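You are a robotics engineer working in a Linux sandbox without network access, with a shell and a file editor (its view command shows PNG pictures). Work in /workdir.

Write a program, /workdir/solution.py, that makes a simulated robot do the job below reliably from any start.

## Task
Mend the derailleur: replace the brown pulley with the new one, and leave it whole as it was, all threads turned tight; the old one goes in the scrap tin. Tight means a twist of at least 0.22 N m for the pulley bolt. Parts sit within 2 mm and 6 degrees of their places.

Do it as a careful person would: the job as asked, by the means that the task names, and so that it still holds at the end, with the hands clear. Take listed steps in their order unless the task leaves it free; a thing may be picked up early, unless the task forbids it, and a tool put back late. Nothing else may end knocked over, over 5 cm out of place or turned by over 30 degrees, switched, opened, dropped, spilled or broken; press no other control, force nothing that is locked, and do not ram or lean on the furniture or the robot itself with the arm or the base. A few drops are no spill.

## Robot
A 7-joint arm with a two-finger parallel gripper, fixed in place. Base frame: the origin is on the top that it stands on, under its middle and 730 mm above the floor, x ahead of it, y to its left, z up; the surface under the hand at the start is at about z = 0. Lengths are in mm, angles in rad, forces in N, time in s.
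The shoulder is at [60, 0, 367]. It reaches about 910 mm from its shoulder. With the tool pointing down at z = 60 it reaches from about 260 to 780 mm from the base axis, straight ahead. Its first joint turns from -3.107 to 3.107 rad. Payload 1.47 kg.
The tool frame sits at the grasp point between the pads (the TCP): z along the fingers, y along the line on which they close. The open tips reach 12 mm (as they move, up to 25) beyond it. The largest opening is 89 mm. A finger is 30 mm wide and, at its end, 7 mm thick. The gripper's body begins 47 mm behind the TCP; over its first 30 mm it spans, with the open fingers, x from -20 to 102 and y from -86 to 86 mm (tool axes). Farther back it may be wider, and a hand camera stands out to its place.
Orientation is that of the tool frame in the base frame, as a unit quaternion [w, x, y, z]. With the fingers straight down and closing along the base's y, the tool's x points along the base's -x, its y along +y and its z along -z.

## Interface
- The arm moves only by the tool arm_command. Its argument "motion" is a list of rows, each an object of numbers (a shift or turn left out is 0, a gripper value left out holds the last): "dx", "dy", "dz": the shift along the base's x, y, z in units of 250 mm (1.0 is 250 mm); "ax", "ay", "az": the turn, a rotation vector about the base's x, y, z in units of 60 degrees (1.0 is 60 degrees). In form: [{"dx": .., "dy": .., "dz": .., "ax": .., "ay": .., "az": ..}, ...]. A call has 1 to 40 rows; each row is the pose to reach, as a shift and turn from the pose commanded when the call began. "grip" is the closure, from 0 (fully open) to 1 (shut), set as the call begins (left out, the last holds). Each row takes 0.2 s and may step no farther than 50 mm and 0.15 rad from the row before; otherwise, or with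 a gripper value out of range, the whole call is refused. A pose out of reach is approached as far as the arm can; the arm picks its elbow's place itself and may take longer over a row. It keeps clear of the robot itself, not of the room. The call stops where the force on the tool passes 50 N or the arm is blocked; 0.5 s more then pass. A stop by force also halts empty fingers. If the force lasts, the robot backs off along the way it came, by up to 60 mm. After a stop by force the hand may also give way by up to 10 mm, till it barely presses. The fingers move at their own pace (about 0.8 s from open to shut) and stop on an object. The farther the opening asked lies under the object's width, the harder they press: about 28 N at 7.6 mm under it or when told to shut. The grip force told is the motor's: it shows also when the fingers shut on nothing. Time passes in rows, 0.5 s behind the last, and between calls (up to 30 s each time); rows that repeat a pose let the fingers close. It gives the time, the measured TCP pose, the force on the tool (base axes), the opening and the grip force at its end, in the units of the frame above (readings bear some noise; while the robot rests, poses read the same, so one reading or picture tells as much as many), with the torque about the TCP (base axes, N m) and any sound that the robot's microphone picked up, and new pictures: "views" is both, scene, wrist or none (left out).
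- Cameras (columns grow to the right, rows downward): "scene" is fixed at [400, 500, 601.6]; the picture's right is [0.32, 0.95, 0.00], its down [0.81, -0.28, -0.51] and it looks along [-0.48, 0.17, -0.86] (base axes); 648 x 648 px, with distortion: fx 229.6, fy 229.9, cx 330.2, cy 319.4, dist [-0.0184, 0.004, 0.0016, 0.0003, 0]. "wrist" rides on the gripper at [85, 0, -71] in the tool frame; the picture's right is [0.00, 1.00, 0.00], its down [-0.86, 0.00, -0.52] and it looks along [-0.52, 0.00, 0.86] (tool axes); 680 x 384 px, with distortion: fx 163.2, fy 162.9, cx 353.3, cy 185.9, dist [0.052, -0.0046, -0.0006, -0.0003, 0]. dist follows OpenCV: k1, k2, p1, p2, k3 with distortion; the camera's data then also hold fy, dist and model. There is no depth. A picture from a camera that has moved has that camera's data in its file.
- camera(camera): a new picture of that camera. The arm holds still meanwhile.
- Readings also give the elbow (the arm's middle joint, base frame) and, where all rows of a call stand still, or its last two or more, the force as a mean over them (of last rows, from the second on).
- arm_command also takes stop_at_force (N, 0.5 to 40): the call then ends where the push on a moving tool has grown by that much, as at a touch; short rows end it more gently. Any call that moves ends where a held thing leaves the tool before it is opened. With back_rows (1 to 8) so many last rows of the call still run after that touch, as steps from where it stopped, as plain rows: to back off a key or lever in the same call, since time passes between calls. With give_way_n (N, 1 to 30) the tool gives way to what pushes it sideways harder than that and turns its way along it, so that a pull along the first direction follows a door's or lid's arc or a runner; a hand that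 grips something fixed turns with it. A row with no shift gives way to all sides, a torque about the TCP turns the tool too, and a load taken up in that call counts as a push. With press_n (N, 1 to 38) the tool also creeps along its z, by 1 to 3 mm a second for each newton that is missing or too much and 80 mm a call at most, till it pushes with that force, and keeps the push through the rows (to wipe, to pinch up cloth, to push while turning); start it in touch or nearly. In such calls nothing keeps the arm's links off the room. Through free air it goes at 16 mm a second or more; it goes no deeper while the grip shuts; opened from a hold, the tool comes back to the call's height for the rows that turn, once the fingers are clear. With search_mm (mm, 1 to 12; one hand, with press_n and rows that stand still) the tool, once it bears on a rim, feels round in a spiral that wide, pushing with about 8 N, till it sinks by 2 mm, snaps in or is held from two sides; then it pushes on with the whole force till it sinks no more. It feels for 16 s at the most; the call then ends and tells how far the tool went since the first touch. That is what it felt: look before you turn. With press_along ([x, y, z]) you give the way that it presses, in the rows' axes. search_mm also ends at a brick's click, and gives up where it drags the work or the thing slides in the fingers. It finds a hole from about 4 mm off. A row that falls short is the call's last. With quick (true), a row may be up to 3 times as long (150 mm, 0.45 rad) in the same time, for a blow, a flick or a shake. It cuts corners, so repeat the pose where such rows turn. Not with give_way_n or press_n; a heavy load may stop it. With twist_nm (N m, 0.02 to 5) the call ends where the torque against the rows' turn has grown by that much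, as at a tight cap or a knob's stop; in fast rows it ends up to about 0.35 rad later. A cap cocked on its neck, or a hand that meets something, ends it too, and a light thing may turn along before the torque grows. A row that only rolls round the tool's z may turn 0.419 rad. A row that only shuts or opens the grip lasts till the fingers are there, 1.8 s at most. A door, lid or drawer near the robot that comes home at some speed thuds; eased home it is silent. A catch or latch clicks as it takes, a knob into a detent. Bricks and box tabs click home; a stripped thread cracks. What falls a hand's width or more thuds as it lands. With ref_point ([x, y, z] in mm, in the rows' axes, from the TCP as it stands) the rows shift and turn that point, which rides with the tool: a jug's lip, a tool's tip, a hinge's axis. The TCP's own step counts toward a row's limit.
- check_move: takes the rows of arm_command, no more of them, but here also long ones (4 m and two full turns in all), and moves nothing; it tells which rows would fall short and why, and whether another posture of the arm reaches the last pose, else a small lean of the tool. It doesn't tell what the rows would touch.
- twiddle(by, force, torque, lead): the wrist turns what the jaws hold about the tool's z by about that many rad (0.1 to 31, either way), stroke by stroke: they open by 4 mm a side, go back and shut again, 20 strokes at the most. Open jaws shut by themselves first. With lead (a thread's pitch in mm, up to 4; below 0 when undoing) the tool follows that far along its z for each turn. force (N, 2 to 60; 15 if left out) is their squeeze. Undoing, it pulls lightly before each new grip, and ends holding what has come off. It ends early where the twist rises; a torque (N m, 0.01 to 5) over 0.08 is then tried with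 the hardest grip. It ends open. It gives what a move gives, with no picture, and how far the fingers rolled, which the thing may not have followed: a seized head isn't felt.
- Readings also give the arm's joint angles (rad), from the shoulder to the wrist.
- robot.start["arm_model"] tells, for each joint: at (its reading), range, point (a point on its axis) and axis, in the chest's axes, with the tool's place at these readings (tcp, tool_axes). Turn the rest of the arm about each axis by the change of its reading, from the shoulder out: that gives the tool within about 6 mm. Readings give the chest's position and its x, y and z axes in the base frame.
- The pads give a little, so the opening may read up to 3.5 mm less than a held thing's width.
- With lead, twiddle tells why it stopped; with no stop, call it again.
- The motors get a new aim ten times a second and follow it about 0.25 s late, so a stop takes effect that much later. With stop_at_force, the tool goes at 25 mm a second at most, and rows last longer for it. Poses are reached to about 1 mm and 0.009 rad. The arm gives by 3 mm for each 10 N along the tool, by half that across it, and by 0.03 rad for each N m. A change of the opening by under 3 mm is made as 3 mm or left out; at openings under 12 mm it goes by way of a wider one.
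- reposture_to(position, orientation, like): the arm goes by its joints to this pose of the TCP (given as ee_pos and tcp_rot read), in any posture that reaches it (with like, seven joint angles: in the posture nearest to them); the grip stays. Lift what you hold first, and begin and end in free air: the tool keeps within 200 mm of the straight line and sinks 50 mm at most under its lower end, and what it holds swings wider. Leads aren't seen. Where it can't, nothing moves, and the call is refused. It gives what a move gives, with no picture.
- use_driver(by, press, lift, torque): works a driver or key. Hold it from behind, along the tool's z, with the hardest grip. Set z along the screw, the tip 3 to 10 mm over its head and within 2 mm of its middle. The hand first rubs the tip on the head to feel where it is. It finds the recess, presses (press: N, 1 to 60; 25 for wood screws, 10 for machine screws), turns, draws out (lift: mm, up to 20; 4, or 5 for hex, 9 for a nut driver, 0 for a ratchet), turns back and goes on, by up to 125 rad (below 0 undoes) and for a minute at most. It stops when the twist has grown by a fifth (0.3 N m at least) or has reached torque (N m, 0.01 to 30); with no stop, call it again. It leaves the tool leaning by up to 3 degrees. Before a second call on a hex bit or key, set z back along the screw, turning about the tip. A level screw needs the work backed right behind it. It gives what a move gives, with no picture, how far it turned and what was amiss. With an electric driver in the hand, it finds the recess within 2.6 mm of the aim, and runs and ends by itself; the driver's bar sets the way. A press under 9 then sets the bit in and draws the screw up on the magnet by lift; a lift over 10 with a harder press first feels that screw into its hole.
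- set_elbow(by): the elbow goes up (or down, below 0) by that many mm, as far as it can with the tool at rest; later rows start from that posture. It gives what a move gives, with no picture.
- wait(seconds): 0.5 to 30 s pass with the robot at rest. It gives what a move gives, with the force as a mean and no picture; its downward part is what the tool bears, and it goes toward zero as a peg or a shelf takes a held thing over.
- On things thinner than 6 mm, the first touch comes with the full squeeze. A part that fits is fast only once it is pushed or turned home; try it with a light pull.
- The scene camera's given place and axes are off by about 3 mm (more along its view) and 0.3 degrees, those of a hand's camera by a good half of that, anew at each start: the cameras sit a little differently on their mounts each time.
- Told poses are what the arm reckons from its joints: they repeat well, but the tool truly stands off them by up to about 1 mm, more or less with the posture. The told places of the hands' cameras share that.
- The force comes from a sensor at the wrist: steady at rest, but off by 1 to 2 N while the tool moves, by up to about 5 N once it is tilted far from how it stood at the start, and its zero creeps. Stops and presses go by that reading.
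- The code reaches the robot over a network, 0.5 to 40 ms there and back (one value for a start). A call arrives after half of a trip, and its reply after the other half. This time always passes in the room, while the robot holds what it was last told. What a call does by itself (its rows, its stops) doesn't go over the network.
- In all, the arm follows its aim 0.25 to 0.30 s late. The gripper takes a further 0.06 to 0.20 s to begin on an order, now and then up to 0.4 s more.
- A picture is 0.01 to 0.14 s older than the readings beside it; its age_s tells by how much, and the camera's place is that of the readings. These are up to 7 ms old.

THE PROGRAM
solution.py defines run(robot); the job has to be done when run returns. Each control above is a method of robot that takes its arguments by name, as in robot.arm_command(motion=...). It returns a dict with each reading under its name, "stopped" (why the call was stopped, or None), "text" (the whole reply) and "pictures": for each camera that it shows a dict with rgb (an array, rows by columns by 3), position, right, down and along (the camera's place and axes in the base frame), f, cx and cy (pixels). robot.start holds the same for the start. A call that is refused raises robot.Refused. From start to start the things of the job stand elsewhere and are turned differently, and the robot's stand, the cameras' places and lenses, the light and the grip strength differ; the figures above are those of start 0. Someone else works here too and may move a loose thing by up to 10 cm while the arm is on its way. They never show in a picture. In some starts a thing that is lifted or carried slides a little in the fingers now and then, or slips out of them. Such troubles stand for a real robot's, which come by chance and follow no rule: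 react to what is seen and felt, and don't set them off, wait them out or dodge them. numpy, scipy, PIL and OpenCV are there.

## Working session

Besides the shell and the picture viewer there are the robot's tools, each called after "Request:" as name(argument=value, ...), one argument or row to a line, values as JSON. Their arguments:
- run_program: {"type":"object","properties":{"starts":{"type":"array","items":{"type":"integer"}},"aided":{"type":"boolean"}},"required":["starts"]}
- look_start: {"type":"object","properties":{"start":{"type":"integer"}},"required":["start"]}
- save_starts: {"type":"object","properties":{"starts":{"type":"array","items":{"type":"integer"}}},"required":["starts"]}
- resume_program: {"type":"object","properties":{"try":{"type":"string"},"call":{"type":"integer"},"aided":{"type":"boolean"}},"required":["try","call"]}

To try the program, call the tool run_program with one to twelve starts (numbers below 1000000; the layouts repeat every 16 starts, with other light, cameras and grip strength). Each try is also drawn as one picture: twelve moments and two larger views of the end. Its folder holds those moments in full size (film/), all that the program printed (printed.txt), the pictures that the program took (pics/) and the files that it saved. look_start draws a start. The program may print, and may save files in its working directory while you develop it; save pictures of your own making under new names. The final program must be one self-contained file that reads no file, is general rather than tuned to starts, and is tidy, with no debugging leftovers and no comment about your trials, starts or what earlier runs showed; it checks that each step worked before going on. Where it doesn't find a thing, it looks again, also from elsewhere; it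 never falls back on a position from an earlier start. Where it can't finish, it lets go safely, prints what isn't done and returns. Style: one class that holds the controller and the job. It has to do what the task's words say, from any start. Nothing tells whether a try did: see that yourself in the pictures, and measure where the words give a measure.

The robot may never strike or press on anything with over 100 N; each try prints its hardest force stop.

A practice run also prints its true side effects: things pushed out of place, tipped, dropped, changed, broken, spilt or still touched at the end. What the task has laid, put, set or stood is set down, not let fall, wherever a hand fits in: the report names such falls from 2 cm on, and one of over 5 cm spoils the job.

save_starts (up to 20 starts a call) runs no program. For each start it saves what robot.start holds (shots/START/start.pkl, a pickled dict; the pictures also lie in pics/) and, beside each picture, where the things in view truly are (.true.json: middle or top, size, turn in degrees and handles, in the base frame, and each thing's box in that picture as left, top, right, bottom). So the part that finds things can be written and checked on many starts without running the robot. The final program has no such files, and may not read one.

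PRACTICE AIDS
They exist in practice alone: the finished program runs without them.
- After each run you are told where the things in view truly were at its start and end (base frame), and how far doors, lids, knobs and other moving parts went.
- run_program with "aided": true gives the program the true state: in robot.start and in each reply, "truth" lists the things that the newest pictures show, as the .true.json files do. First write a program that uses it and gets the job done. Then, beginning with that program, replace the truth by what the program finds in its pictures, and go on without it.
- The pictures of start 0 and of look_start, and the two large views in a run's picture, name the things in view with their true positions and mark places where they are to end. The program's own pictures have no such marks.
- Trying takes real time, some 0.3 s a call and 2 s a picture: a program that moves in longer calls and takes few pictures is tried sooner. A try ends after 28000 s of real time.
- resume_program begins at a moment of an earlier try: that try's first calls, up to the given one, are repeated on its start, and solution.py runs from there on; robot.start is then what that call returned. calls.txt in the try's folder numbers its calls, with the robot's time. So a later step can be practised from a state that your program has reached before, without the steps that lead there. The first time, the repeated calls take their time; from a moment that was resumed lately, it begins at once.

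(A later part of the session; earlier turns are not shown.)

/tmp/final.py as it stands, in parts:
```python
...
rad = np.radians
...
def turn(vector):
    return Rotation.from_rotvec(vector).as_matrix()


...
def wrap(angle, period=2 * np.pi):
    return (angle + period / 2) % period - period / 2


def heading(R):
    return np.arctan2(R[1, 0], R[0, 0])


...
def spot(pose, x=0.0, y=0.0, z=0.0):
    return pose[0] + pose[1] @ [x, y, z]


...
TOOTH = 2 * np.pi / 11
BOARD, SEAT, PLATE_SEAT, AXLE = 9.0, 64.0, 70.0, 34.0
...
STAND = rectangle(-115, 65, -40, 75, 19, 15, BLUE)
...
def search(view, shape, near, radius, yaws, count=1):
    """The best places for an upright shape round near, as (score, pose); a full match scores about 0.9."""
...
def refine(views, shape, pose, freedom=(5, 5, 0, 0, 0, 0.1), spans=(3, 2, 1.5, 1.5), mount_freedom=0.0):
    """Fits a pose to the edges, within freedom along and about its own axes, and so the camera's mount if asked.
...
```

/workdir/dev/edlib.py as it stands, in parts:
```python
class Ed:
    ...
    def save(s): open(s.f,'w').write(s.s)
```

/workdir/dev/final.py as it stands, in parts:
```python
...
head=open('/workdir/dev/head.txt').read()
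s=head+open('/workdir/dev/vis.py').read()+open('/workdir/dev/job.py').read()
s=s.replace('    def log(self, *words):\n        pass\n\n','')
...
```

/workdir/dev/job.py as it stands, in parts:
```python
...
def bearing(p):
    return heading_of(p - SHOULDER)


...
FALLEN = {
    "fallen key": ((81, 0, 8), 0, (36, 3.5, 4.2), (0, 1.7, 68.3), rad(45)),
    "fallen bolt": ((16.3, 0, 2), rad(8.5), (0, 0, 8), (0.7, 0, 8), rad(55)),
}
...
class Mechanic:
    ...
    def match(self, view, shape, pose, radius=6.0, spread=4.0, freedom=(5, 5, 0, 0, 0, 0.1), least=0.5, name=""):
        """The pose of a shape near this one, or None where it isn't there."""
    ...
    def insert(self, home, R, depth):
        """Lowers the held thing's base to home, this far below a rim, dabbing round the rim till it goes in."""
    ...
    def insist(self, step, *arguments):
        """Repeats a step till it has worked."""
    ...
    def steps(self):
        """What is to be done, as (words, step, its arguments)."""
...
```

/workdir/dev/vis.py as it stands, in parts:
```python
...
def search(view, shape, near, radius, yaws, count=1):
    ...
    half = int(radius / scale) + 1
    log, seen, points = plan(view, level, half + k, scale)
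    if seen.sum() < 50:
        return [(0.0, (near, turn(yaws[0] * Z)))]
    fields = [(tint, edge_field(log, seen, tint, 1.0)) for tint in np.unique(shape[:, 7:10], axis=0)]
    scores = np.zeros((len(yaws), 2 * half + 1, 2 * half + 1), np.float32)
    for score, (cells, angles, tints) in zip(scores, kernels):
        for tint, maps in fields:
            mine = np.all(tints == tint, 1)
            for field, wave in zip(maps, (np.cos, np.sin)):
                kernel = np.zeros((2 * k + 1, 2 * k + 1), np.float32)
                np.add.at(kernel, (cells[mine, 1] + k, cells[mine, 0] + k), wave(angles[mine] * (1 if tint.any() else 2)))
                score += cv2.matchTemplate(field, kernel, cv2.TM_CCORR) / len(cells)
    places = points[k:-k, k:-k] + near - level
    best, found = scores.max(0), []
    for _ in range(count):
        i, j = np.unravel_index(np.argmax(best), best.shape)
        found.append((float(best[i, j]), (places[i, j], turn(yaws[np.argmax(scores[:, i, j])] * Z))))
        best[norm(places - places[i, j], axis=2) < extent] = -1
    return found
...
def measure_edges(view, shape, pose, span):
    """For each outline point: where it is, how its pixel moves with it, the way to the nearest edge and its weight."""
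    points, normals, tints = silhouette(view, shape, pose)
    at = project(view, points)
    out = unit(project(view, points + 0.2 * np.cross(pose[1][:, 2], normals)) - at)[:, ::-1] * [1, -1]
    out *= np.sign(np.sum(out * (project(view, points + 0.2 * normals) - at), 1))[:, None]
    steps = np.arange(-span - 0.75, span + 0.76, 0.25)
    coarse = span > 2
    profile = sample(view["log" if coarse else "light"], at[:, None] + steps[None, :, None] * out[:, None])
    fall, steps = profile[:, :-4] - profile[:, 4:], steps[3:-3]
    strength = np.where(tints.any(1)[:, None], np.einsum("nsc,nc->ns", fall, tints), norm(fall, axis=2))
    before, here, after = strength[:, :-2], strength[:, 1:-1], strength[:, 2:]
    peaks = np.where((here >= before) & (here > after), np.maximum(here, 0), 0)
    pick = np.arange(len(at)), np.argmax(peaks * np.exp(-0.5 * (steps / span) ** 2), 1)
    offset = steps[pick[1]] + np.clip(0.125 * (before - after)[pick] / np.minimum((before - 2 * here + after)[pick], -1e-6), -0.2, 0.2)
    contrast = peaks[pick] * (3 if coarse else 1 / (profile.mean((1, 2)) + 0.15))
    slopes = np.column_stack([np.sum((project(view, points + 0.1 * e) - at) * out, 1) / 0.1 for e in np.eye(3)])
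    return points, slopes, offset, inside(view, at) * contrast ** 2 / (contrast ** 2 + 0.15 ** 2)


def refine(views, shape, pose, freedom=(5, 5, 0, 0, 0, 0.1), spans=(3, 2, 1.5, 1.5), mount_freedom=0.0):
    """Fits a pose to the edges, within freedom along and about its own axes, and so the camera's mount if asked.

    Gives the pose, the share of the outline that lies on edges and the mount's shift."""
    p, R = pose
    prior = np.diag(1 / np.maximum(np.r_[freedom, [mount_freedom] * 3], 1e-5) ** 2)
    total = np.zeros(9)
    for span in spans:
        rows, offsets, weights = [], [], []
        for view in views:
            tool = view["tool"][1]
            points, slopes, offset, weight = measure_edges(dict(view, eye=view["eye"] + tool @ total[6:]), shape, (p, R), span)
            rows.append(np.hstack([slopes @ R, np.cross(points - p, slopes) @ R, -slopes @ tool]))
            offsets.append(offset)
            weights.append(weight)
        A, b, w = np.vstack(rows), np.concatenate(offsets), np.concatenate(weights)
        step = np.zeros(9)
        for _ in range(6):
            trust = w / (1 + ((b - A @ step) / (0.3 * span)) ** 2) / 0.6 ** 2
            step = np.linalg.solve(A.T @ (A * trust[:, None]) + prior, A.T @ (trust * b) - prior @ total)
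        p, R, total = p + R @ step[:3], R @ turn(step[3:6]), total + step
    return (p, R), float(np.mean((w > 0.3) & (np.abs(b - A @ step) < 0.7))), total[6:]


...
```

```bash
cd /workdir; sed -n 420,830p /tmp/final_try.py
```

```text
        if count + rest > 40:
            return (self.move((p + p0) / 2, turn(spin / 2 * Z) @ turn(tilt / 2) @ R0, step, **options)
                    and self.move(p, R, step, rest, **options))
        rows = [np.r_[(p - p0) * t / 250, rotvec(turn(spin * t * Z) @ turn(tilt * t)) / rad(60)]
                for t in np.minimum(np.arange(1, count + rest + 1) / count, 1)]
        motion = [dict(zip(("dx", "dy", "dz", "ax", "ay", "az"), map(float, row))) for row in rows]
        self.reply = self.robot.arm_command(motion=motion, **options)
        now = self.tool
        if self.reply["stopped"] or norm(now[0] - p) > 6 or norm(rotvec(now[1] @ R.T)) > 0.08:
            self.aim, self.landings = now, 0
            return False
        # The arm's own aim is not told, so it is taken as the running mean of where the tool lands.
        self.landings += 1
        share = 1 / min(self.landings, 3) if norm(p - p0) > 6 else 0
        self.aim = p + share * (now[0] - p), turn(share * rotvec(now[1] @ R.T)) @ R
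        return True

    def overhang(self):
        """How far the fingers or their load hang below the TCP."""
        return max(25.0, norm(self.held[1][0]) if self.held else 0)

    def rise(self):
        p = self.aim[0]
        if p[2] < CLEAR + self.overhang() - 3:
            self.move(np.r_[p[:2], CLEAR + self.overhang()])
        self.check_hold()

    def cross(self, p, R):
        """Goes to a pose in free air, unwinding the arm high up if its joints do not let it get there."""
        if not self.move(p, R) and not self.reply["stopped"]:
            high = max(p[2], 270.0)
            self.move(np.r_[self.aim[0][:2], high])
            self.call("reposture_to", position=[*map(float, p[:2]), float(high)],
                      orientation=np.roll(Rotation.from_matrix(R).as_quat(), 1).tolist(),
                      like=[float(bearing(p)), 0.4, 0, 1.7, 0, 1.1, float(wrap(bearing(p) - heading(R)))])
            self.move(p, R)
        self.check_hold()

    def travel(self, p, R):
        """Goes to a pose by way of a height at which the hand clears the work, and gently below that."""
        self.rise()
        level = max(CLEAR + self.overhang(), p[2])
        if self.aim[0][2] > level + 60:
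            self.cross(np.r_[p[:2], self.aim[0][2]], R)
        self.cross(np.r_[p[:2], level], R)
        if level > p[2]:
            self.move(p, R, stop_at_force=8)
            self.check_hold()

    def set_opening(self, width):
        self.reply = self.robot.arm_command(motion=[{}], grip=float(np.clip(1 - width / 89, 0, 1)))

    def press(self, force):
        """Goes down till the tool bears with this force and gives the height of the TCP."""
        for _ in range(5):
            before = self.tool[0][2]
            self.call("arm_command", motion=[{}] * 6, press_n=force, press_along=[0, 0, -1])
            self.check_hold()
            if before - self.tool[0][2] < 1.5 or self.reply["force"][2] > force / 2:
                break
        return self.tool[0][2]

    def creep(self, lowest):
        """Goes slowly down to this height or to the lightest touch and gives the height of the TCP."""
        self.move(np.r_[self.aim[0][:2], lowest], step=0.6, stop_at_force=2.5)
        self.check_hold()
        return self.tool[0][2]

    # Seeing.

    def picture(self):
        self.move(rest=1, views="wrist")
        return make_view(self.reply["pictures"]["wrist"], self.tool, self.mount)

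    def look_from(self, p, R):
        self.travel(p, R)
        return self.picture()

    def look_at(self, point, yaw, back=45.0, side=0.0):
        """A picture from just clear of the work, with the point ahead of the fingers; from elsewhere after a miss."""
        point = spot((point, down(2.4 * self.misses)), 12 * min(self.misses, 1))
        p = np.r_[spot((point, down(yaw)), -back, side)[:2], CLEAR + self.overhang()]
        return self.look_from(p, leaning(yaw, p))

    def sightings(self, name, views, radius, leeway=0.0):
        """The poses of a thing on which two views agree, the best first."""
        shape, levels, period, least = THINGS[name]
        yaws = self.cage_yaw() + rad(np.arange(-60, 61, 6)) if name == "stand" else np.arange(0, period, rad(6))
        found = []
        for level in levels:
            for _, pose in search(views[0], shape, views[0]["eye"] * [1, 1, 0] + level * Z, radius, yaws, 6):
                score, pose = search(views[0], shape, pose[0], radius / 30, yaws)[0]
                again = search(views[1], shape, pose[0], radius / 100, heading(pose[1]) + rad([-3, 0, 3]))[0][0]
                found.append((min(score, again), pose))
        return [pose for score, pose in sorted(found, key=lambda item: -item[0]) if score > least - leeway]

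    def find_stand(self):
        """Looks round from high up till it sees the stand with the cage on it."""
        start = self.aim[0]
        self.move(np.r_[start[:2], max(start[2], 370)])
        self.call("set_elbow", by=200)
        first = bearing(start)
        for angle in first + rad([0, 25, -25, 50, -50, 75, -75, -100, -125, -150]):
            p = np.r_[spot((SHOULDER, down(angle)), 470)[:2], 370]
            while abs(wrap(angle - bearing(self.aim[0]))) > 0.9:
                between = bearing(self.aim[0]) + 0.8 * np.sign(wrap(angle - bearing(self.aim[0])))
                self.move(np.r_[spot((SHOULDER, down(between)), 470)[:2], 370], down(between))
            view = self.look_from(p, down(angle))
            for _, rough in search(view, STAND, view["eye"] * [1, 1, 0], 420, rad(np.arange(0, 180, 6)), 3):
                for flip in (0, np.pi):
                    R = rough[1] @ turn(flip * Z)
                    score, pose = search(view, STAND, spot(rough, -25, 17.5) - R @ [-25, 17.5, 0], 12, heading(R) + rad(np.arange(-6, 7, 2)))[0]
                    cage = search(view, CAGE, pose[0], 5, [heading(pose[1])])[0][0]
                    if score > 0.6 and cage > 0.45:
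                        self.places["stand"] = pose
                        return
        raise RuntimeError("the derailleur is not to be seen")

    def survey(self, *names, first=0):
        """Finds things anywhere round the stand from pairs of places high above it, less strictly in a second round."""
        stand = self.places["stand"]
        centre, yaw, missing = stand[0], bearing(stand[0]), list(names)
        for k in range(8):
            ahead, side = ((30, 0), (30, 170), (30, -170), (-90, 0))[(first + k) % 4]
            views = []
            for shift in (-45, 45):
                p = spot((centre, down(yaw)), ahead, side + shift, -340)
                self.rise()
                self.move(np.r_[self.aim[0][:2], max(self.aim[0][2], 340)])
                views.append(self.look_from(p, leaning(yaw, p)))
            for name in list(missing):
                pulleys = [pose[0] for other, pose in self.places.items() if other != name and "pulley" in other]
                taken = [spot(stand, -AXLE), *pulleys] if "pulley" in name else []
                poses = [pose for pose in self.sightings(name, views, 420, 0.08 * (k > 3)) if apart(pose[0], taken, 20)]
                if poses:
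                    self.places[name] = poses[0]
                    missing.remove(name)
            if not missing:
                self.move(np.r_[centre[:2], 340], down(yaw))
                return
        raise RuntimeError("not to be seen: " + ", ".join(missing))

    def find_bolt(self):
        """Looks for a stray bolt round the cage and the rack, from close by; tells how it rests, or gives None."""
        stand, rack = self.places["stand"], self.places["rack"]
        dark_spots = [self.places["new pulley"][0], spot(stand, AXLE), spot(stand, -AXLE),
                      *(spot(rack, x) for x in (-46, -20, 20, 46))]
        best, found = 0.72, None
        for x, y in ((0, -110), (0, -10), (110, -70), (-110, -70), (10, -180), (0, 70)):
            views = [self.look_at(spot(stand, x, y), self.cage_yaw(-1), side=side) for side in (-35, 35)]
            for name in ("bolt", "fallen bolt"):
                for pose in self.sightings(name, views, 130):
                    pose = refine(views, THINGS[name][0], pose, (3, 3, 6 * (name in FALLEN), 0, 0, 0.15))[0]
                    score = min(bolt_likeness(view, tip_pose(name, pose)) for view in views)
                    if score > best and apart(pose[0], dark_spots, 10):
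                        best, found, self.places[name] = score, name, pose
            if best > 0.86:
                break
        return found

    def match(self, view, shape, pose, radius=6.0, spread=4.0, freedom=(5, 5, 0, 0, 0, 0.1), least=0.5):
        """The pose of a shape near this one, or None where it isn't there."""
        own = reframe(view, pose)
        score, found = search(own, shape, np.zeros(3), radius, rad(np.arange(-spread, spread + 0.1, 2)))[0]
        shift, spin = refine([own], shape, found, freedom)[0]
        self.misses += score <= least
        return (spot(pose, *shift), pose[1] @ spin) if score > least else None

    def locate(self, name, yaw, **vantage):
        """Looks closely at a thing, following it if it has been moved; gives its pose and the picture."""
        for attempt in range(5):
            view = self.look_at(self.places[name][0], yaw, **vantage)
            pose = self.match(view, THINGS[name][0], levelled(self.places[name]), 8, 8, least=0.45)
            if pose:
                self.places[name] = pose
                return pose, view
            self.survey(name, first=attempt)
        raise RuntimeError(f"the {name} does not stay in sight")

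    def locate_cage(self, shape, yaw, **vantage):
        """The stand's pose, sharpened on this outline of what sits on it; gives the picture too."""
        for _ in range(3):
            stand, view = self.locate("stand", yaw, **vantage)
            pose = self.match(view, shape, stand, 3, 2, least=0.4)
            if pose:
                return pose, view
        raise RuntimeError("the cage does not look as it should")

    def cage_yaw(self, quarters=0):
        """The heading from the black pulley to the brown one, turned by so many quarter turns."""
        return heading(self.places["stand"][1]) + quarters * np.pi / 2

    def calibrate(self):
        """Finds how the hand's camera sits by rolling the hand over the cage."""
        cage, view = self.locate_cage(CAGE, self.cage_yaw(), back=20)
        views = [view] + [self.look_at(cage[0], self.cage_yaw(k), back=20) for k in (-2, -1)]
        for _ in range(2):
            cage, share, shift = refine([dict(v, eye=v["eye"] + v["tool"][1] @ self.mount) for v in views],
                                        CAGE, cage, spans=(5, 3, 2, 1.5, 1.5), mount_freedom=2.0)
            self.mount = self.mount + shift
        if share < 0.5:
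            raise RuntimeError("the cage plate does not fit its outline")
        self.places["stand"] = cage

    def feel(self, point):
        """The height of the surface at a point, under the shut fingertips."""
        self.rise()
        self.set_opening(0)
        self.travel(point + (finger_reach(0) + 7) * Z, down(self.cage_yaw(-1)))
        height = self.press(4) - finger_reach(0)
        self.move(self.aim[0] + 15 * Z)
        return height

    # Holding. self.held is (name, pose in the tool's frame, opening).

    def held_pose(self, tool):
        p, R = self.held[1]
        return tool[0] + tool[1] @ p, tool[1] @ R

    def note_hold(self, name, pose, tool, width):
        self.held = name, ((pose[0] - tool[0]) @ tool[1], tool[1].T @ pose[1]), width

    def check_hold(self):
        if self.held and abs(self.reply["width"] - self.held[2]) > 2.5:
            name, self.held = self.held[0], None
            self.slipped.add(name)
            raise InterruptedError(f"the {name} slipped out of the fingers")

    def inspect(self, view, shape, spread=0.0):
        """Corrects where the held part sits in the fingers. Far off along the line of sight means slid down."""
        p, R = self.held_pose(view["tool"])
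        own = reframe(view, (p, R))
        yaws = rad(np.arange(-spread, spread + 0.1, 2))
        slides = np.arange(0, 10, 1.5)
        scores = np.array([search(own, shape, -slide * Z, 0.4, yaws)[0][0] for slide in slides])
        slid = scores[2:].max() > scores[:2].max() + 0.05
        score, pose = search(own, shape, -Z * slid * slides[np.argmax(scores)], 0.9, yaws)[0]
        shift, spin = refine([own], shape, pose, (0.4, 0.4, 2 * slid, 0, 0, rad(spread)))[0]
        if score > 0.5:
            self.note_hold(self.held[0], (p + R @ shift, R @ spin), view["tool"], self.held[2])

    def grasp(self, name, pose, p, R, width):
        """Goes down round a thing from just above it and shuts the fingers; tells whether they hold it."""
        if not self.move(p, R, step=12, stop_at_force=8):
            return False
        self.set_opening(0)
        if abs(self.reply["width"] - width) > 1.6:
            self.set_opening(width + 14)
            return False
        self.note_hold(name, pose, self.tool, self.reply["width"])
        return True

    def release(self, gap=12.0):
        self.move(self.aim[0] + 1.1 * Z)
        self.set_opening(self.held[2] + gap)
        self.held = None

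    def tool_for(self, point, R):
        """Where the TCP must be, turned as R, for the held thing's base to be at this point."""
        return point - R @ self.held[1][0]

    def set_down(self, home, R):
        """Lowers the held thing's base to home till it bears; gives how far above home it stands."""
        p = self.tool_for(home, R)
        self.move(p + 5 * Z, R, step=12, stop_at_force=8)
        self.check_hold()
        return self.press(3) - p[2]

    def insert(self, home, R, depth):
        """Lowers the held thing's base to home, this far below a rim, dabbing round the rim till it goes in."""
        p, gaps = self.tool_for(home, R), []
        self.move(p + (depth + 4) * Z, R, step=12, stop_at_force=8)
        self.check_hold()
        for dab in range(1, 25):
            gaps.append((self.creep(p[2] - 2) if self.held[0] in ("bolt", *FALLEN) else self.press(4)) - p[2])
            if gaps[-1] < max(0.45 * depth, max(gaps) - 0.65 * depth):
                return True
            self.move(self.aim[0] + (max(depth - gaps[-1], 0) + 3.5) * Z)
            self.move(spot((p, down(2.4 * dab)), 0.55 * np.sqrt(dab % 18)) + (max(gaps[-1], depth) + 2.5) * Z, R)
        self.move(self.aim[0] + 15 * Z)
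        return False

    # Things that have slipped out of the fingers.

    def locate_fallen(self, name, yaw):
        """A fallen thing's pose from two close views, or None. A plate or pulley may lie tilted on an edge."""
        shape = THINGS[name][0]
        views = [self.look_at(self.places[name][0], yaw, back=20, side=side) for side in (-40, 40)]
        pose = self.match(views[0], shape, self.places[name], 10, 20, least=0.45)
        if not pose:
            return None
        pose = refine(views, shape, pose, (8, 8, 10, 0.02 if name in FALLEN else 0.3, 0.25, 0.1), (5, 5, 3, 2, 1.5, 1.5))[0]
        return levelled(pose) if name in FALLEN or norm(rotvec(tilt_of(pose))) < rad(4) else pose

    def grip_fallen(self, name, lying, R, grip, shifts):
        """Feels down round a lying thing and takes it, at the first of these places along the fingertips that has room."""
        along, up, width = grip
        self.set_opening(width + 8)
        for shift in shifts:
            p = spot(lying, along, 0, up) - R @ [shift, 0, finger_reach(width)]
            self.travel(p + 15 * Z, R)
            height = self.creep(p[2] - 1.2)
            if height < p[2] + 2.5:
                return self.grasp(name, tip_pose(name, lying), self.aim[0] + 1.2 * Z, R, width)
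        return False

    def pick_fallen(self, name):
        """Lays a fallen thing where there is room behind it, and takes it again with the hand leaning over from there."""
        above, behind, lean = FALLEN[name][2:]
        centre, axes = self.places["stand"]
        ready = self.bare_board(40 * axes[:, 0], 26, ((-70, -95),)) - 31 * axes[:, 0], axes
        yaw = nearest(heading(self.places[name][1]), np.pi, heading_of(self.places[name][0] - centre))
        lying = self.locate_fallen(name, yaw)
        if not lying:
            return False
        R = leaning(nearest(heading(lying[1]), np.pi, yaw), *(spot(lying, above[0], 0, z) for z in (25, 150)))
        shifts = sorted((0, 11, -11), key=lambda shift: round(shift * R[2, 0], 2))
        if not self.grip_fallen(name, lying, R, above, shifts):
            return False
        tip, R = tip_pose(name, ready)
        R = R @ self.held[1][1].T
        self.travel(self.tool_for(tip + 40 * Z, R), R)
        self.set_down(tip, R)
        self.release(20)
        self.places[name] = ready
        lying = self.locate_fallen(name, self.cage_yaw())
        if not lying:
            return False
        R = down(heading(lying[1])) @ turn(lean * Y)
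        return self.grip_fallen(name, (np.r_[lying[0][:2], BOARD], lying[1]), R, behind, [-15])

    def stand_up(self, home, yaw, depth):
        """Sets what was picked up lying upright into a hole, the hand now leaning over from this heading."""
        R = turn(yaw * Z) @ self.held[1][1].T
        self.travel(self.tool_for(home + (depth + 16) * Z, R), R)
        if not self.insert(home, R, depth):
            return False
        self.release(21)
        self.move(self.aim[0] + 150 * Z)
        self.cross(self.aim[0], down(self.cage_yaw()))
        return True

    # The key.

    def take_key(self):
        if "key" not in self.places:
            self.insist(self.recover_key)
        yaw = nearest(heading(self.places["key"][1]), np.pi, self.cage_yaw())
        key, first = self.locate("key", yaw - np.pi / 2, back=20)
        block = self.places.get("block")
        if not block or norm((block[0] - key[0])[:2]) > 5:
            block = self.match(first, BLOCK, (key[0] * [1, 1, 0], self.places["stand"][1]), 3.5, 44)
        if not block:
            return False
        self.places["block"] = block
        self.set_opening(40)
        second = self.look_from(key[0] + 125 * Z, down(yaw))
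        if not self.match(second, HANDLE, key, 3, 2):
            return False
        key = refine([first, second], HANDLE, key, (5, 5, 0.5, 0, 0, 0.1))[0]
        handle = spot(key, z=81)
        up = unit(handle - spot(block, z=28.5))
        across = unit(np.cross(up, down(nearest(heading(key[1]), np.pi, yaw))[:, 0]))
        R = np.column_stack([np.cross(across, up), across, up])
        self.move(handle + 40 * up, R @ down(0))
        if not self.grasp("key", (handle - 81 * up, R), handle - 3 * up, R @ down(0), 16):
            return False
        del self.places["key"]
        self.move(handle + 36 * up, step=10)
        self.rise()
        return True

    def inspect_key(self, view, with_tip=True):
        """Measures how far the key has slid down in the fingers and, before a plain ground, where its tip is."""
        tip, R = self.held_pose(view["tool"])
        slides = np.arange(-8, 30, 0.5)
        ends = [silhouette(view, HANDLE_END, (tip - slide * R[:, 2], R))[0] for slide in slides]
        yellow = sample(view["log"], project(view, ends)).mean(1) @ [0, 1, -1]
        slide = slides[np.nonzero(yellow > 0.6 * yellow.max())[0][-1]]
        pose = refine([view], HANDLE_END, (tip - slide * R[:, 2], R), (0, 0, 3, 0, 0, 0), (2, 1.5))[0]
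        score, seen = search(view, KEY_TIP, pose[0], 4, [heading(R)])[0]
        if with_tip and score > 0.85:
            seen = refine([view], KEY_TIP, seen, (2, 2, 0, 0, 0, 0))[0][0]
            pose = seen, turn(np.cross(R[:, 2], unit(spot(pose, z=81) - seen))) @ R
        self.note_hold("key", pose, view["tool"], self.held[2])

    def return_key(self):
        if not self.held:
            self.insist(self.take_key)
        block, view = self.locate("block", self.cage_yaw(), back=45, side=45)
        self.inspect_key(view)
        R = turn(self.cage_yaw() * Z) @ self.held[1][1].T
        view = self.look_from(self.tool_for(spot(block, z=44 + 16), R), R)
        self.inspect_key(view, with_tip=False)
        block = self.match(view, np.vstack([BLOCK] + [circle(0, 3, 44, 44, DARK)] * 3), block, 3, 2)
        if not block or not self.insert(spot(block, z=13), R, 31):
            return False
        self.places["key"], self.places["block"] = self.held_pose(self.tool), block
        self.release(24)
        self.rise()
        return True

    def recover_key(self):
        """Gets a key that has slipped out of the fingers back into its block, unless it fell in there."""
        block, view = self.locate("block", self.cage_yaw(-1), back=20)
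        key = spot(block, z=13), self.places["stand"][1]
        if not self.held:
            standing = self.match(view, HANDLE, key, 8, 30, least=0.7)
            if standing:
                self.places["key"] = standing
                return True
```

```bash
cd /workdir; sed -n 830,1240p /tmp/final_try.py
```

```text
                return True
            self.survey("fallen key")
            if not self.pick_fallen("fallen key"):
                return False
        if not self.stand_up(key[0], self.cage_yaw(1), 31):
            return False
        self.places["key"] = key
        return True

    def screw_key_on(self, head, R):
        """Dabs the key round a bolt's head, rolling it clockwise, till a light twist shows that it has taken."""
        rows = [{"az": -k / 20} for k in range(1, 31)]
        centre, dab, top = head, 0, head[2] - 1.3
        for _ in range(18):
            p = self.tool_for(spot((centre, down(2.4 * dab)), 0.75 * np.sqrt(dab)), R)
            self.move(p + 3.5 * Z, R, stop_at_force=8)
            top = max(top, head[2] + self.creep(p[2] - 5) - p[2])
            stopped = self.call("arm_command", motion=rows, press_n=4, press_along=[0, 0, -1], twist_nm=0.12,
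                                ref_point=(R @ self.held[1][0]).tolist())
            self.check_hold()
            tip = self.held_pose(self.tool)[0]
            if stopped:
                return True
            centre, dab = (np.r_[tip[:2], head[2]], 0) if tip[2] < top - 1.7 else (centre, dab + 1)
            self.move(self.aim[0] + 9 * Z, step=4)
        return False

    def seat_key(self, end):
        if not self.held:
            self.insist(self.take_key)
        cage, view = self.locate_cage(SEATED_PLATE, self.cage_yaw(-1), back=20, side=-150)
        self.inspect_key(view)
        if self.overhang() > 94:
            self.insist(self.return_key)
            return False
        R = down(self.cage_yaw(-2 / 3))
        view = self.look_from(self.tool_for(spot(cage, end * AXLE, 0, HEAD_TOP + 14), R), R)
        self.inspect_key(view, with_tip=False)
        cage = self.match(view, SEATED_PLATE, cage, 4, 2, least=0.4)
        return bool(cage) and self.screw_key_on(spot(cage, end * AXLE, 0, HEAD_TOP), R)

    def roll_key(self, angle):
        """Rolls the seated key about its tip and gives the twist against it."""
        (p, R), tip, spin = self.aim, self.held_pose(self.aim)[0], turn(angle * Z)
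        self.move(tip + spin @ (p - tip), spin @ R, rest=1)
        return -np.sign(angle) * self.reply["moment"][2]

    def leave_bolt(self):
        self.move(self.aim[0] - 18 * self.aim[1][:, 2], step=6)
        self.rise()
        self.call("set_elbow", by=200)

    def loosen(self, end):
        """Rolls the seated key back till the wrist has felt the bolt give."""
        twists = [0.0]
        if self.seat_key(end):
            self.press(6)
            while len(twists) < 20 and (max(twists) < 0.12 or max(twists[-3:]) > 0.07):
                twists.append(self.roll_key(rad(6)))
            self.roll_key(rad(-6))
        self.leave_bolt()
        return max(twists) >= 0.12 and twists[-1] <= 0.07

    def tighten(self, end):
        """Rolls the seated key on till the wrist feels a tight bolt, then eases off."""
        twists = [0.0]
        if self.seat_key(end):
            self.press(6)
            while len(twists) < 35 and twists[-1] < TIGHT:
                twists.append(self.roll_key(rad(-1.5)))
            self.roll_key(rad(7))
        self.leave_bolt()
        return twists[-1] >= TIGHT

    # The bolts.

    def rack_hole(self, rack, end):
        """Where the rack's hole for the bolt of this end of the cage lies along the rack."""
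        return 20.0 * end * np.sign(rack[1][:, 0] @ self.places["stand"][1][:, 0])

    def bolt_hand(self, end):
        rack = self.places["rack"]
        points = spot(self.places["stand"], end * AXLE), spot(rack, self.rack_hole(rack, end))
        return leaning(self.cage_yaw(-1), *(p + z * Z for p in points for z in (40, 150)))

    def pinch_bolt(self, base, R, height):
        """Shuts the fingers on a standing bolt's head with their tips this high above its lower end."""
        p = base + (height + max(0, 15 * abs(R[2, 0]) - 1.2)) * Z - finger_reach(8) * R[:, 2]
        self.set_opening(18)
        self.travel(p + 11 * Z, R)
        return self.grasp("bolt", (base, turn(heading(R) * Z)), p, R, 8)

    def sees_head(self, view, cage, end):
        return self.match(view, HEAD, (spot(cage, end * AXLE, 0, BOLT_LOOSE - 1.7), cage[1]), 2.5, 0, least=0.72)

    def spin_bolt(self, end, way):
        """Runs a loose bolt out of its thread (way -1) or down into it (way 1) with the fingers.

        Gives why the turning stopped, or None where there was no upright bolt to turn."""
        R = down(self.cage_yaw(-1))
        cage, view = self.locate_cage(SEATED_PLATE, heading(R), back=10)
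        base = spot(cage, end * AXLE, 0, BOLT_LOOSE)
        if not self.sees_head(view, cage, end):
            self.insist(self.bolt_to_cage, end)
            return None
        if not self.pinch_bolt(base, R, 12.6 + way):
            return None
        p, self.held = self.aim[0], None
        for _ in range(3 - way):
            before = self.tool[0][2]
            stopped = self.call("twiddle", by=14 * way, lead=PITCH * way) or ""
            if "still held" in stopped:
                lifted = self.tool[0][2] - before + PITCH * self.reply["fingers rolled"] / (2 * np.pi)
                closing = self.tool[1][:, 1]
                tip = base + lifted * Z + ((self.tool[0] - base) @ closing) * closing
                self.note_hold("bolt", (tip, turn(heading(self.tool[1]) * Z)), self.tool, self.reply["width"])
            if stopped:
                break
            self.move(p - 0.8 * max(way, 0) * Z, R)
        if not self.held:
            self.set_opening(18)
        return stopped

    def draw_bolt(self):
        """Lifts the held bolt out of its hole, letting go of it if it sticks."""
        free = self.move(self.aim[0] + 16 * Z, step=4, stop_at_force=5)
        self.check_hold()
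        if not free:
            self.release()
        return free

    def bolt_to_rack(self, end):
        R = self.bolt_hand(end)
        rack, _ = self.locate("rack", heading(R))
        if not self.held:
            if "too hard" in (self.spin_bolt(end, -1) or ""):
                self.insist(self.loosen, end)
                self.insist(self.return_key)
            if not self.held or not self.draw_bolt():
                return False
            self.rise()
            self.call("set_elbow", by=200)
        hole = self.rack_hole(rack, end)
        view = self.look_from(self.tool_for(spot(rack, hole, 0, 19 + 14), R), R)
        self.inspect(view, HELD_BOLT)
        rack = self.match(view, np.vstack([RACK] + [circle(hole, 3, 19, 19, DARK)] * 3), rack, 3, 2)
        if not rack or not self.insert(spot(rack, hole, 0, BOARD), R, 10):
            return False
        self.release()
        self.racked.add(end)
        return True

    def bolt_from_rack(self, end):
        """Takes a bolt by its head, sets it upright if it leans in its hole, and draws it out."""
        R = self.bolt_hand(end)
        rack, view = self.locate("rack", heading(R))
        base = spot(rack, self.rack_hole(rack, end), 0, BOARD)
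        bolt = self.match(view, HEAD, (base, rack[1]), 3, 0, (1, 1, 0, 0, 0, 0))
        if not bolt or not self.pinch_bolt(bolt[0], R, 12.2):
            return False
        if norm(bolt[0] - base) > 1:
            self.move(self.aim[0] + base - bolt[0])
        return self.draw_bolt()

    def fetch_stray_bolt(self, end):
        """Picks up a bolt that has got lost; if none is lying or standing about, it must be in the rack."""
        R = self.bolt_hand(end)
        # It may have lodged between the fingers' links, so they are opened low over the board first.
        self.travel(self.bare_board(0 * X, 30) + 42 * Z, R)
        self.set_opening(40)
        self.set_opening(8)
        name = self.find_bolt()
        if name != "bolt":
            return self.pick_fallen(name) if name else self.bolt_from_rack(end)
        bolt = self.match(self.look_at(self.places[name][0], heading(R)), HEAD, self.places[name], 4, 0)
        return bool(bolt) and self.pinch_bolt(bolt[0], R, 12.2)

    def bolt_to_cage(self, end):
        """Gets a bolt into its hole in the cage, from the rack or from wherever it has got to."""
        R = self.bolt_hand(end)
        cage, view = self.locate_cage(SEATED_PLATE, heading(R), back=10)
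        if not self.held:
            astray = end not in self.racked
            self.racked.discard(end)
            if astray and self.sees_head(view, cage, end):
                return True
            if not (self.fetch_stray_bolt(end) if astray else self.bolt_from_rack(end)):
                return False
        if self.held[0] == "fallen bolt":
            return self.stand_up(spot(cage, end * AXLE, 0, 75 - 6.5), self.cage_yaw(0.75 * (end - 1)), 6.5)
        view = self.look_from(self.tool_for(spot(cage, end * AXLE, 0, 75 + 20), R), R)
        self.inspect(view, HELD_BOLT)
        cage = self.match(view, SEATED_PLATE, cage, 3, 2, least=0.4)
        if not cage or not self.insert(spot(cage, end * AXLE, 0, BOLT_LOOSE), R, 10.6):
            return False
        self.release()
        return True

    def run_bolt_in(self, end):
        if self.spin_bolt(end, 1) is None:
            return False
        self.rise()
        self.call("set_elbow", by=200)
        return 6.3 < self.feel(spot(self.places["stand"], end * AXLE, 0, HEAD_TOP + 3)) - self.hub_top < 9.2

    # The plate and the pulleys.

    def look_again(self, name):
        """Looks for a part anew after a failed pick."""
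        self.misses += 1
        self.survey(name, first=self.misses)
        return False

    def pick_plate(self):
        yaw = nearest(heading(self.places["plate"][1]), np.pi, self.cage_yaw())
        plate, _ = self.locate("plate", yaw, back=35)
        if "plate" in self.slipped:
            plate = self.locate_fallen("plate", yaw) or plate
        yaw, tilt = nearest(heading(plate[1]), np.pi, yaw), tilt_of(plate)
        plate = plate[0], tilt @ turn(yaw * Z)
        R = leaning(yaw, plate[0] + 30 * Z, plate[0] + 130 * Z)
        p, R = spot(plate, z=6.2 + 15 * abs(R[2, 0])) - finger_reach(4) * tilt @ R[:, 2], tilt @ R
        self.set_opening(15)
        view = self.look_from(p + 16 * tilt @ Z, R)
        if not self.match(view, PLATE, plate, 3, 2, least=0.4) or not self.grasp("plate", plate, p, R, 4):
            return self.look_again("plate")
        self.move(p + 12 * Z, step=6)
        return True

    def bare_board(self, axis, clearance, wishes=((-60, -85), (115, -40), (-60, -140))):
        """A free place on the board near one of these places beside the stand."""
        stand = self.places["stand"]
        for x, y in wishes:
            wanted = spot(stand, x, y, BOARD)
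            place = free_place(self.look_at(wanted, self.cage_yaw(-1), back=70), wanted, axis, clearance)
            if place is not None:
                return place
        raise RuntimeError("there is no room on the board")

    def plate_aside(self):
        stand = self.places["stand"]
        self.places.setdefault("plate", (spot(stand, z=PLATE_SEAT), stand[1]))
        place = self.bare_board(AXLE * stand[1][:, 0], 33)
        if not self.held:
            self.insist(self.pick_plate)
        R = stand[1] @ self.held[1][1].T
        self.inspect(self.look_from(self.tool_for(place + 30 * Z, R), R), HELD_PLATE)
        if self.set_down(place, R) > 6:
            return False
        p, R = self.held_pose(self.tool)
        self.places["plate"] = np.r_[p[:2], BOARD], R
        self.release()
        return True

    def plate_on(self):
        cage, _ = self.locate_cage(HUBS, self.cage_yaw(), back=35)
        if not self.held:
            self.insist(self.pick_plate)
        R = cage[1] @ self.held[1][1].T
        view = self.look_from(self.tool_for(spot(cage, z=PLATE_SEAT + 25), R), R)
        self.inspect(view, HELD_PLATE)
        if not self.match(view, STAND, self.places["stand"], 3, 2):
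            return False
        if not self.insert(spot(cage, z=PLATE_SEAT), R, 2):
            return False
        self.places["plate"] = spot(cage, z=PLATE_SEAT), cage[1]
        self.release()
        return all(self.feel(spot(cage, end * AXLE, 0, 75)) < self.hub_top + 3.8 for end in (1, -1))

    def pulley_yaw(self, pulley, yaw):
        """A heading near this one, unless the fingers must close level on a tilted pulley or along the derailleur."""
        point, up = pulley[0], pulley[1][:, 2]
        spine = [spot(self.places["stand"], x, y) for x, y in ((AXLE, 0), (0, 0), (-AXLE, 0), (-67, 30), (-100, 60))]
        if up[2] < np.cos(rad(8)):
            return heading_of(-up)
        if point[2] > 40:
            return yaw
        if apart(point, spine, 90):
            return nearest(yaw + self.misses, np.pi, yaw)
        return nearest(heading_of(point - min(spine, key=lambda p: norm(p - point))), np.pi, self.cage_yaw(-0.7))

    def pick_pulley(self, name, yaw):
        pulley, first = self.locate(name, yaw)
        shape, tips = THINGS[name][0], -1.5
        if name in self.slipped:
            pulley, tips = self.locate_fallen(name, yaw) or pulley, 0.5
        yaw, tilt = nearest(heading(pulley[1]) + np.pi / 2, TOOTH / 2, self.pulley_yaw(pulley, yaw)), tilt_of(pulley)
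        R = leaning(yaw, pulley[0] + 20 * Z, pulley[0] + 120 * Z)
        grip, R = tilt @ ((tips + 5.5) * Z - (finger_reach(46) - 5.5) * R[:, 2]), tilt @ R
        self.set_opening(62)
        view = self.look_from(pulley[0] + grip + 25 * tilt @ Z, R)
        seen = self.match(view, shape, pulley, 3, 2)
        pulley = refine([first, view], shape, pulley, (5, 5, 0.4, 0, 0, 0.1))[0]
        if not seen or not self.grasp(name, pulley, pulley[0] + grip, R, 45.3):
            return self.look_again(name)
        self.move(pulley[0] + grip + 14 * Z, step=7)
        return True

    def scrap_old_pulley(self):
        stand = self.places["stand"]
        self.places.setdefault("old pulley", (spot(stand, AXLE, 0, SEAT), stand[1]))
        yaw = nearest(heading(self.places["tin"][1]), np.pi, bearing(self.places["tin"][0]))
        tin, _ = self.locate("tin", yaw + np.pi / 2, back=45)
        if not self.held:
            if not apart(self.places["old pulley"][0], [tin[0]], 35):
                return True
            if not self.pick_pulley("old pulley", self.cage_yaw()):
                return False
        R = down(nearest(heading(tin[1]) + np.pi / 2, np.pi, bearing(tin[0])))
        view = self.look_from(self.tool_for(spot(tin, z=50), R), R)
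        if not self.match(view, TIN, tin, 10, 6, least=0.4) or self.set_down(spot(tin, z=4), R) > 10:
            return False
        self.places["old pulley"] = spot(tin, z=4), self.held_pose(self.tool)[1]
        self.release(10)
        return True

    def fit_new_pulley(self):
        yaw = self.cage_yaw()
        cage = self.seat = self.seat or self.locate_cage(EMPTY_SEAT, yaw, back=60 if self.held else 15)[0]
        if not self.held:
            self.insist(self.pick_pulley, "new pulley", yaw + np.clip(wrap(bearing(self.places["new pulley"][0]) - yaw), -0.4, 0.4))
        wanted = yaw + np.clip(wrap(heading(self.aim[1]) - yaw), -0.4, 0.4)
        R = min((cage[1] @ turn(k * TOOTH * Z) @ self.held[1][1].T for k in range(11)), key=lambda R: abs(wrap(heading(R) - wanted)))
        view = self.look_from(self.tool_for(spot(cage, AXLE, 0, SEAT + 22), R), R)
        self.inspect(view, NEW_PULLEY, 10)
        R = turn(wrap(heading(cage[1]) - heading(R @ self.held[1][1]), TOOTH) * Z) @ R
        if not self.match(view, STAND, self.places["stand"], 3, 2) or not self.insert(spot(cage, AXLE, 0, SEAT + 0.3), R, 2):
            self.seat = None
            return False
        self.places["new pulley"] = spot(cage, AXLE, 0, SEAT), cage[1]
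        self.release(14)
        self.hub_top = self.feel(spot(cage, -AXLE, 0, 72))
        return self.feel(spot(cage, AXLE, 0, 72)) < self.hub_top + 0.8

    # The job.

    def insist(self, step, *arguments):
        """Repeats a step till it has worked."""
        for _ in range(8):
            try:
                if step(*arguments):
                    return
            except (InterruptedError, self.robot.Refused) as mishap:
                print("Trying again:", mishap)
                self.picture()
                self.rise()
        raise RuntimeError(step.__name__.replace("_", " ") + " does not work")

    def prepare(self):
        self.find_stand()
        self.survey("key", "rack", "tin", "new pulley")
        self.calibrate()
        return True

    def steps(self):
        """What is to be done, as (words, step, its arguments)."""
        ends = (("brown pulley's", 1), ("black pulley's", -1))
        return [("find the parts", self.prepare),
                *((f"loosen the {whose} bolt", self.loosen, end) for whose, end in ends),
                ("put the key by", self.return_key),
                *((f"take the {whose} bolt out", self.bolt_to_rack, end) for whose, end in ends),
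                ("take the plate off", self.plate_aside),
                ("put the brown pulley in the tin", self.scrap_old_pulley),
                ("fit the new pulley", self.fit_new_pulley),
                ("put the plate back", self.plate_on),
                *((f"{words} the {whose} bolt", step, end) for whose, end in ends
                  for words, step in (("insert", self.bolt_to_cage), ("run in", self.run_bolt_in))),
                *((f"tighten the {whose} bolt", self.tighten, end) for whose, end in ends),
                ("put the key back", self.return_key)]

    def lay_aside(self):
        """Sets whatever is held down on the bare board."""
        place, R = self.bare_board(AXLE * down(self.cage_yaw())[:, 0], 33), down(self.cage_yaw())
        self.travel(self.tool_for(place + 30 * Z, R), R)
        self.set_down(place, R)
        self.release()
        return True

    def let_go(self):
        """Empties the hand, by the best way that works, when the job cannot go on."""
        for way in (self.return_key, self.lay_aside):
            if self.held and (self.held[0] == "key" or way == self.lay_aside):
                try:
                    self.insist(way)
                except RuntimeError as error:
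                    print("Could not put the load down:", error)

    def work(self):
        steps = self.steps()
        try:
            while steps:
                self.misses = 0
                self.insist(*steps[0][1:])
                steps.pop(0)
            print("The pulley is replaced and both bolts are tight.")
        except (RuntimeError, self.robot.Refused) as error:
            print("Stopped:", error)
            print("Not done:", "; ".join(step[0] for step in steps))
            self.let_go()
        self.move(np.r_[self.aim[0][:2], max(self.aim[0][2], 220)])


def run(robot):
    Mechanic(robot).work()
```

```bash
cd /workdir; cp dev/job.py dev/job_v7.py; cp dev/vis.py dev/vis_v7.py; cat dev/edlib.py; python3 - <<'E'
import sys; sys.path.insert(0,'dev')
def rep(path, a, b):
    s=open(path).read()
    assert s.count(a)==1,(path,a,s.count(a))
    open(path,'w').write(s.replace(a,b))
V='dev/vis.py'; J='dev/job.py'
rep(V,'''            mine = np.all(tints == tint, 1)
''','''            mine = np.all(tints == tint, 1)
            phases = angles[mine] * (1 if tint.any() else 2)
''')
rep(V,'wave(angles[mine] * (1 if tint.any() else 2)))','wave(phases))')
rep(V,'''    offset = steps[pick[1]] + np.clip(0.125 * (before - after)[pick] / np.minimum((before - 2 * here + after)[pick], -1e-6), -0.2, 0.2)
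''','''    bend = np.minimum((before - 2 * here + after)[pick], -1e-6)
    offset = steps[pick[1]] + np.clip(0.125 * (before - after)[pick] / bend, -0.2, 0.2)
''')
rep(V,'''            points, slopes, offset, weight = measure_edges(dict(view, eye=view["eye"] + tool @ total[6:]), shape, (p, R), span)
''','''            moved = dict(view, eye=view["eye"] + tool @ total[6:])
            points, slopes, offset, weight = measure_edges(moved, shape, (p, R), span)
''')
E
grep -n 'spot(rough\|(8, 8, 10, 0.02\|Feels down round\|Lays a fallen\|self.insist(self.pick_pulley\|R = min((cage\|or not self.insert(spot(cage, AXLE' dev/job.py
```

```text
class Ed:
    def __init__(s,f): s.f=f; s.s=open(f).read()
    def rep(s,a,b,n=1):
        assert s.s.count(a)==n,(a,s.s.count(a)); s.s=s.s.replace(a,b)
    def cut(s,a,b,new):
        i=s.s.index(a); j=s.s.index(b,i) if b else len(s.s); s.s=s.s[:i]+new+s.s[j:]
    def save(s): open(s.f,'w').write(s.s)
224:                    score, pose = search(view, STAND, spot(rough, -25, 17.5) - R @ [-25, 17.5, 0], 12, heading(R) + rad(np.arange(-6, 7, 2)))[0]
414:        pose = refine(views, shape, pose, (8, 8, 10, 0.02 if name in FALLEN else 0.3, 0.25, 0.1), (5, 5, 3, 2, 1.5, 1.5))[0]
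419:        """Feels down round a lying thing and takes it, at the first of these places along the fingertips that has room."""
432:        """Lays a fallen thing where there is room behind it, and takes it again with the hand leaning over from there."""
864:            self.insist(self.pick_pulley, "new pulley", yaw + np.clip(wrap(bearing(self.places["new pulley"][0]) - yaw), -0.4, 0.4))
866:        R = min((cage[1] @ turn(k * TOOTH * Z) @ self.held[1][1].T for k in range(11)), key=lambda R: abs(wrap(heading(R) - wanted)))
870:        if not self.match(view, STAND, self.places["stand"], 3, 2, name="stand again") or not self.insert(spot(cage, AXLE, 0, SEAT + 0.3), R, 2):
```

```bash
cd /workdir; python3 - <<'E'
import sys; sys.path.insert(0,'dev')
from edlib import Ed
e=Ed('dev/job.py')
e.rep('''                    R = rough[1] @ turn(flip * Z)
                    score, pose = search(view, STAND, spot(rough, -25, 17.5) - R @ [-25, 17.5, 0], 12, heading(R) + rad(np.arange(-6, 7, 2)))[0]
''','''                    R = rough[1] @ turn(flip * Z)
                    origin = spot(rough, -25, 17.5) - R @ [-25, 17.5, 0]
                    score, pose = search(view, STAND, origin, 12, heading(R) + rad(np.arange(-6, 7, 2)))[0]
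''')
e.rep('''        pose = refine(views, shape, pose, (8, 8, 10, 0.02 if name in FALLEN else 0.3, 0.25, 0.1), (5, 5, 3, 2, 1.5, 1.5))[0]
''','''        freedom = (8, 8, 10, 0.02 if name in FALLEN else 0.3, 0.25, 0.1)
        pose = refine(views, shape, pose, freedom, (5, 5, 3, 2, 1.5, 1.5))[0]
''')
e.rep('"""Feels down round a lying thing and takes it, at the first of these places along the fingertips that has room."""','"""Feels down round a lying thing and takes it at the first of these fingertip places that has room."""')
e.rep('"""Lays a fallen thing where there is room behind it, and takes it again with the hand leaning over from there."""','"""Lays a fallen thing where there is room behind it and takes it again, the hand leaning over from there."""')
e.rep('''            self.insist(self.pick_pulley, "new pulley", yaw + np.clip(wrap(bearing(self.places["new pulley"][0]) - yaw), -0.4, 0.4))
''','''            outward = wrap(bearing(self.places["new pulley"][0]) - yaw)
            self.insist(self.pick_pulley, "new pulley", yaw + np.clip(outward, -0.4, 0.4))
''')
e.rep('''        R = min((cage[1] @ turn(k * TOOTH * Z) @ self.held[1][1].T for k in range(11)), key=lambda R: abs(wrap(heading(R) - wanted)))
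''','''        R = min((cage[1] @ turn(k * TOOTH * Z) @ self.held[1][1].T for k in range(11)),
                key=lambda R: abs(wrap(heading(R) - wanted)))
''')
e.rep('''        if not self.match(view, STAND, self.places["stand"], 3, 2, name="stand again") or not self.insert(spot(cage, AXLE, 0, SEAT + 0.3), R, 2):
''','''        unmoved = self.match(view, STAND, self.places["stand"], 3, 2, name="stand again")
        if not unmoved or not self.insert(spot(cage, AXLE, 0, SEAT + 0.3), R, 2):
''')
e.save()
E
python3 dev/final.py; python3 -c "import ast;ast.parse(open('solution.py').read())"; grep -n "log(" solution.py; cp solution.py dev/solution_final_a.py
```

```text
unused in search {'score'}
1241 lines
167:                log=np.log(cv2.GaussianBlur(level, (0, 0), 0.7) + 0.15))
```

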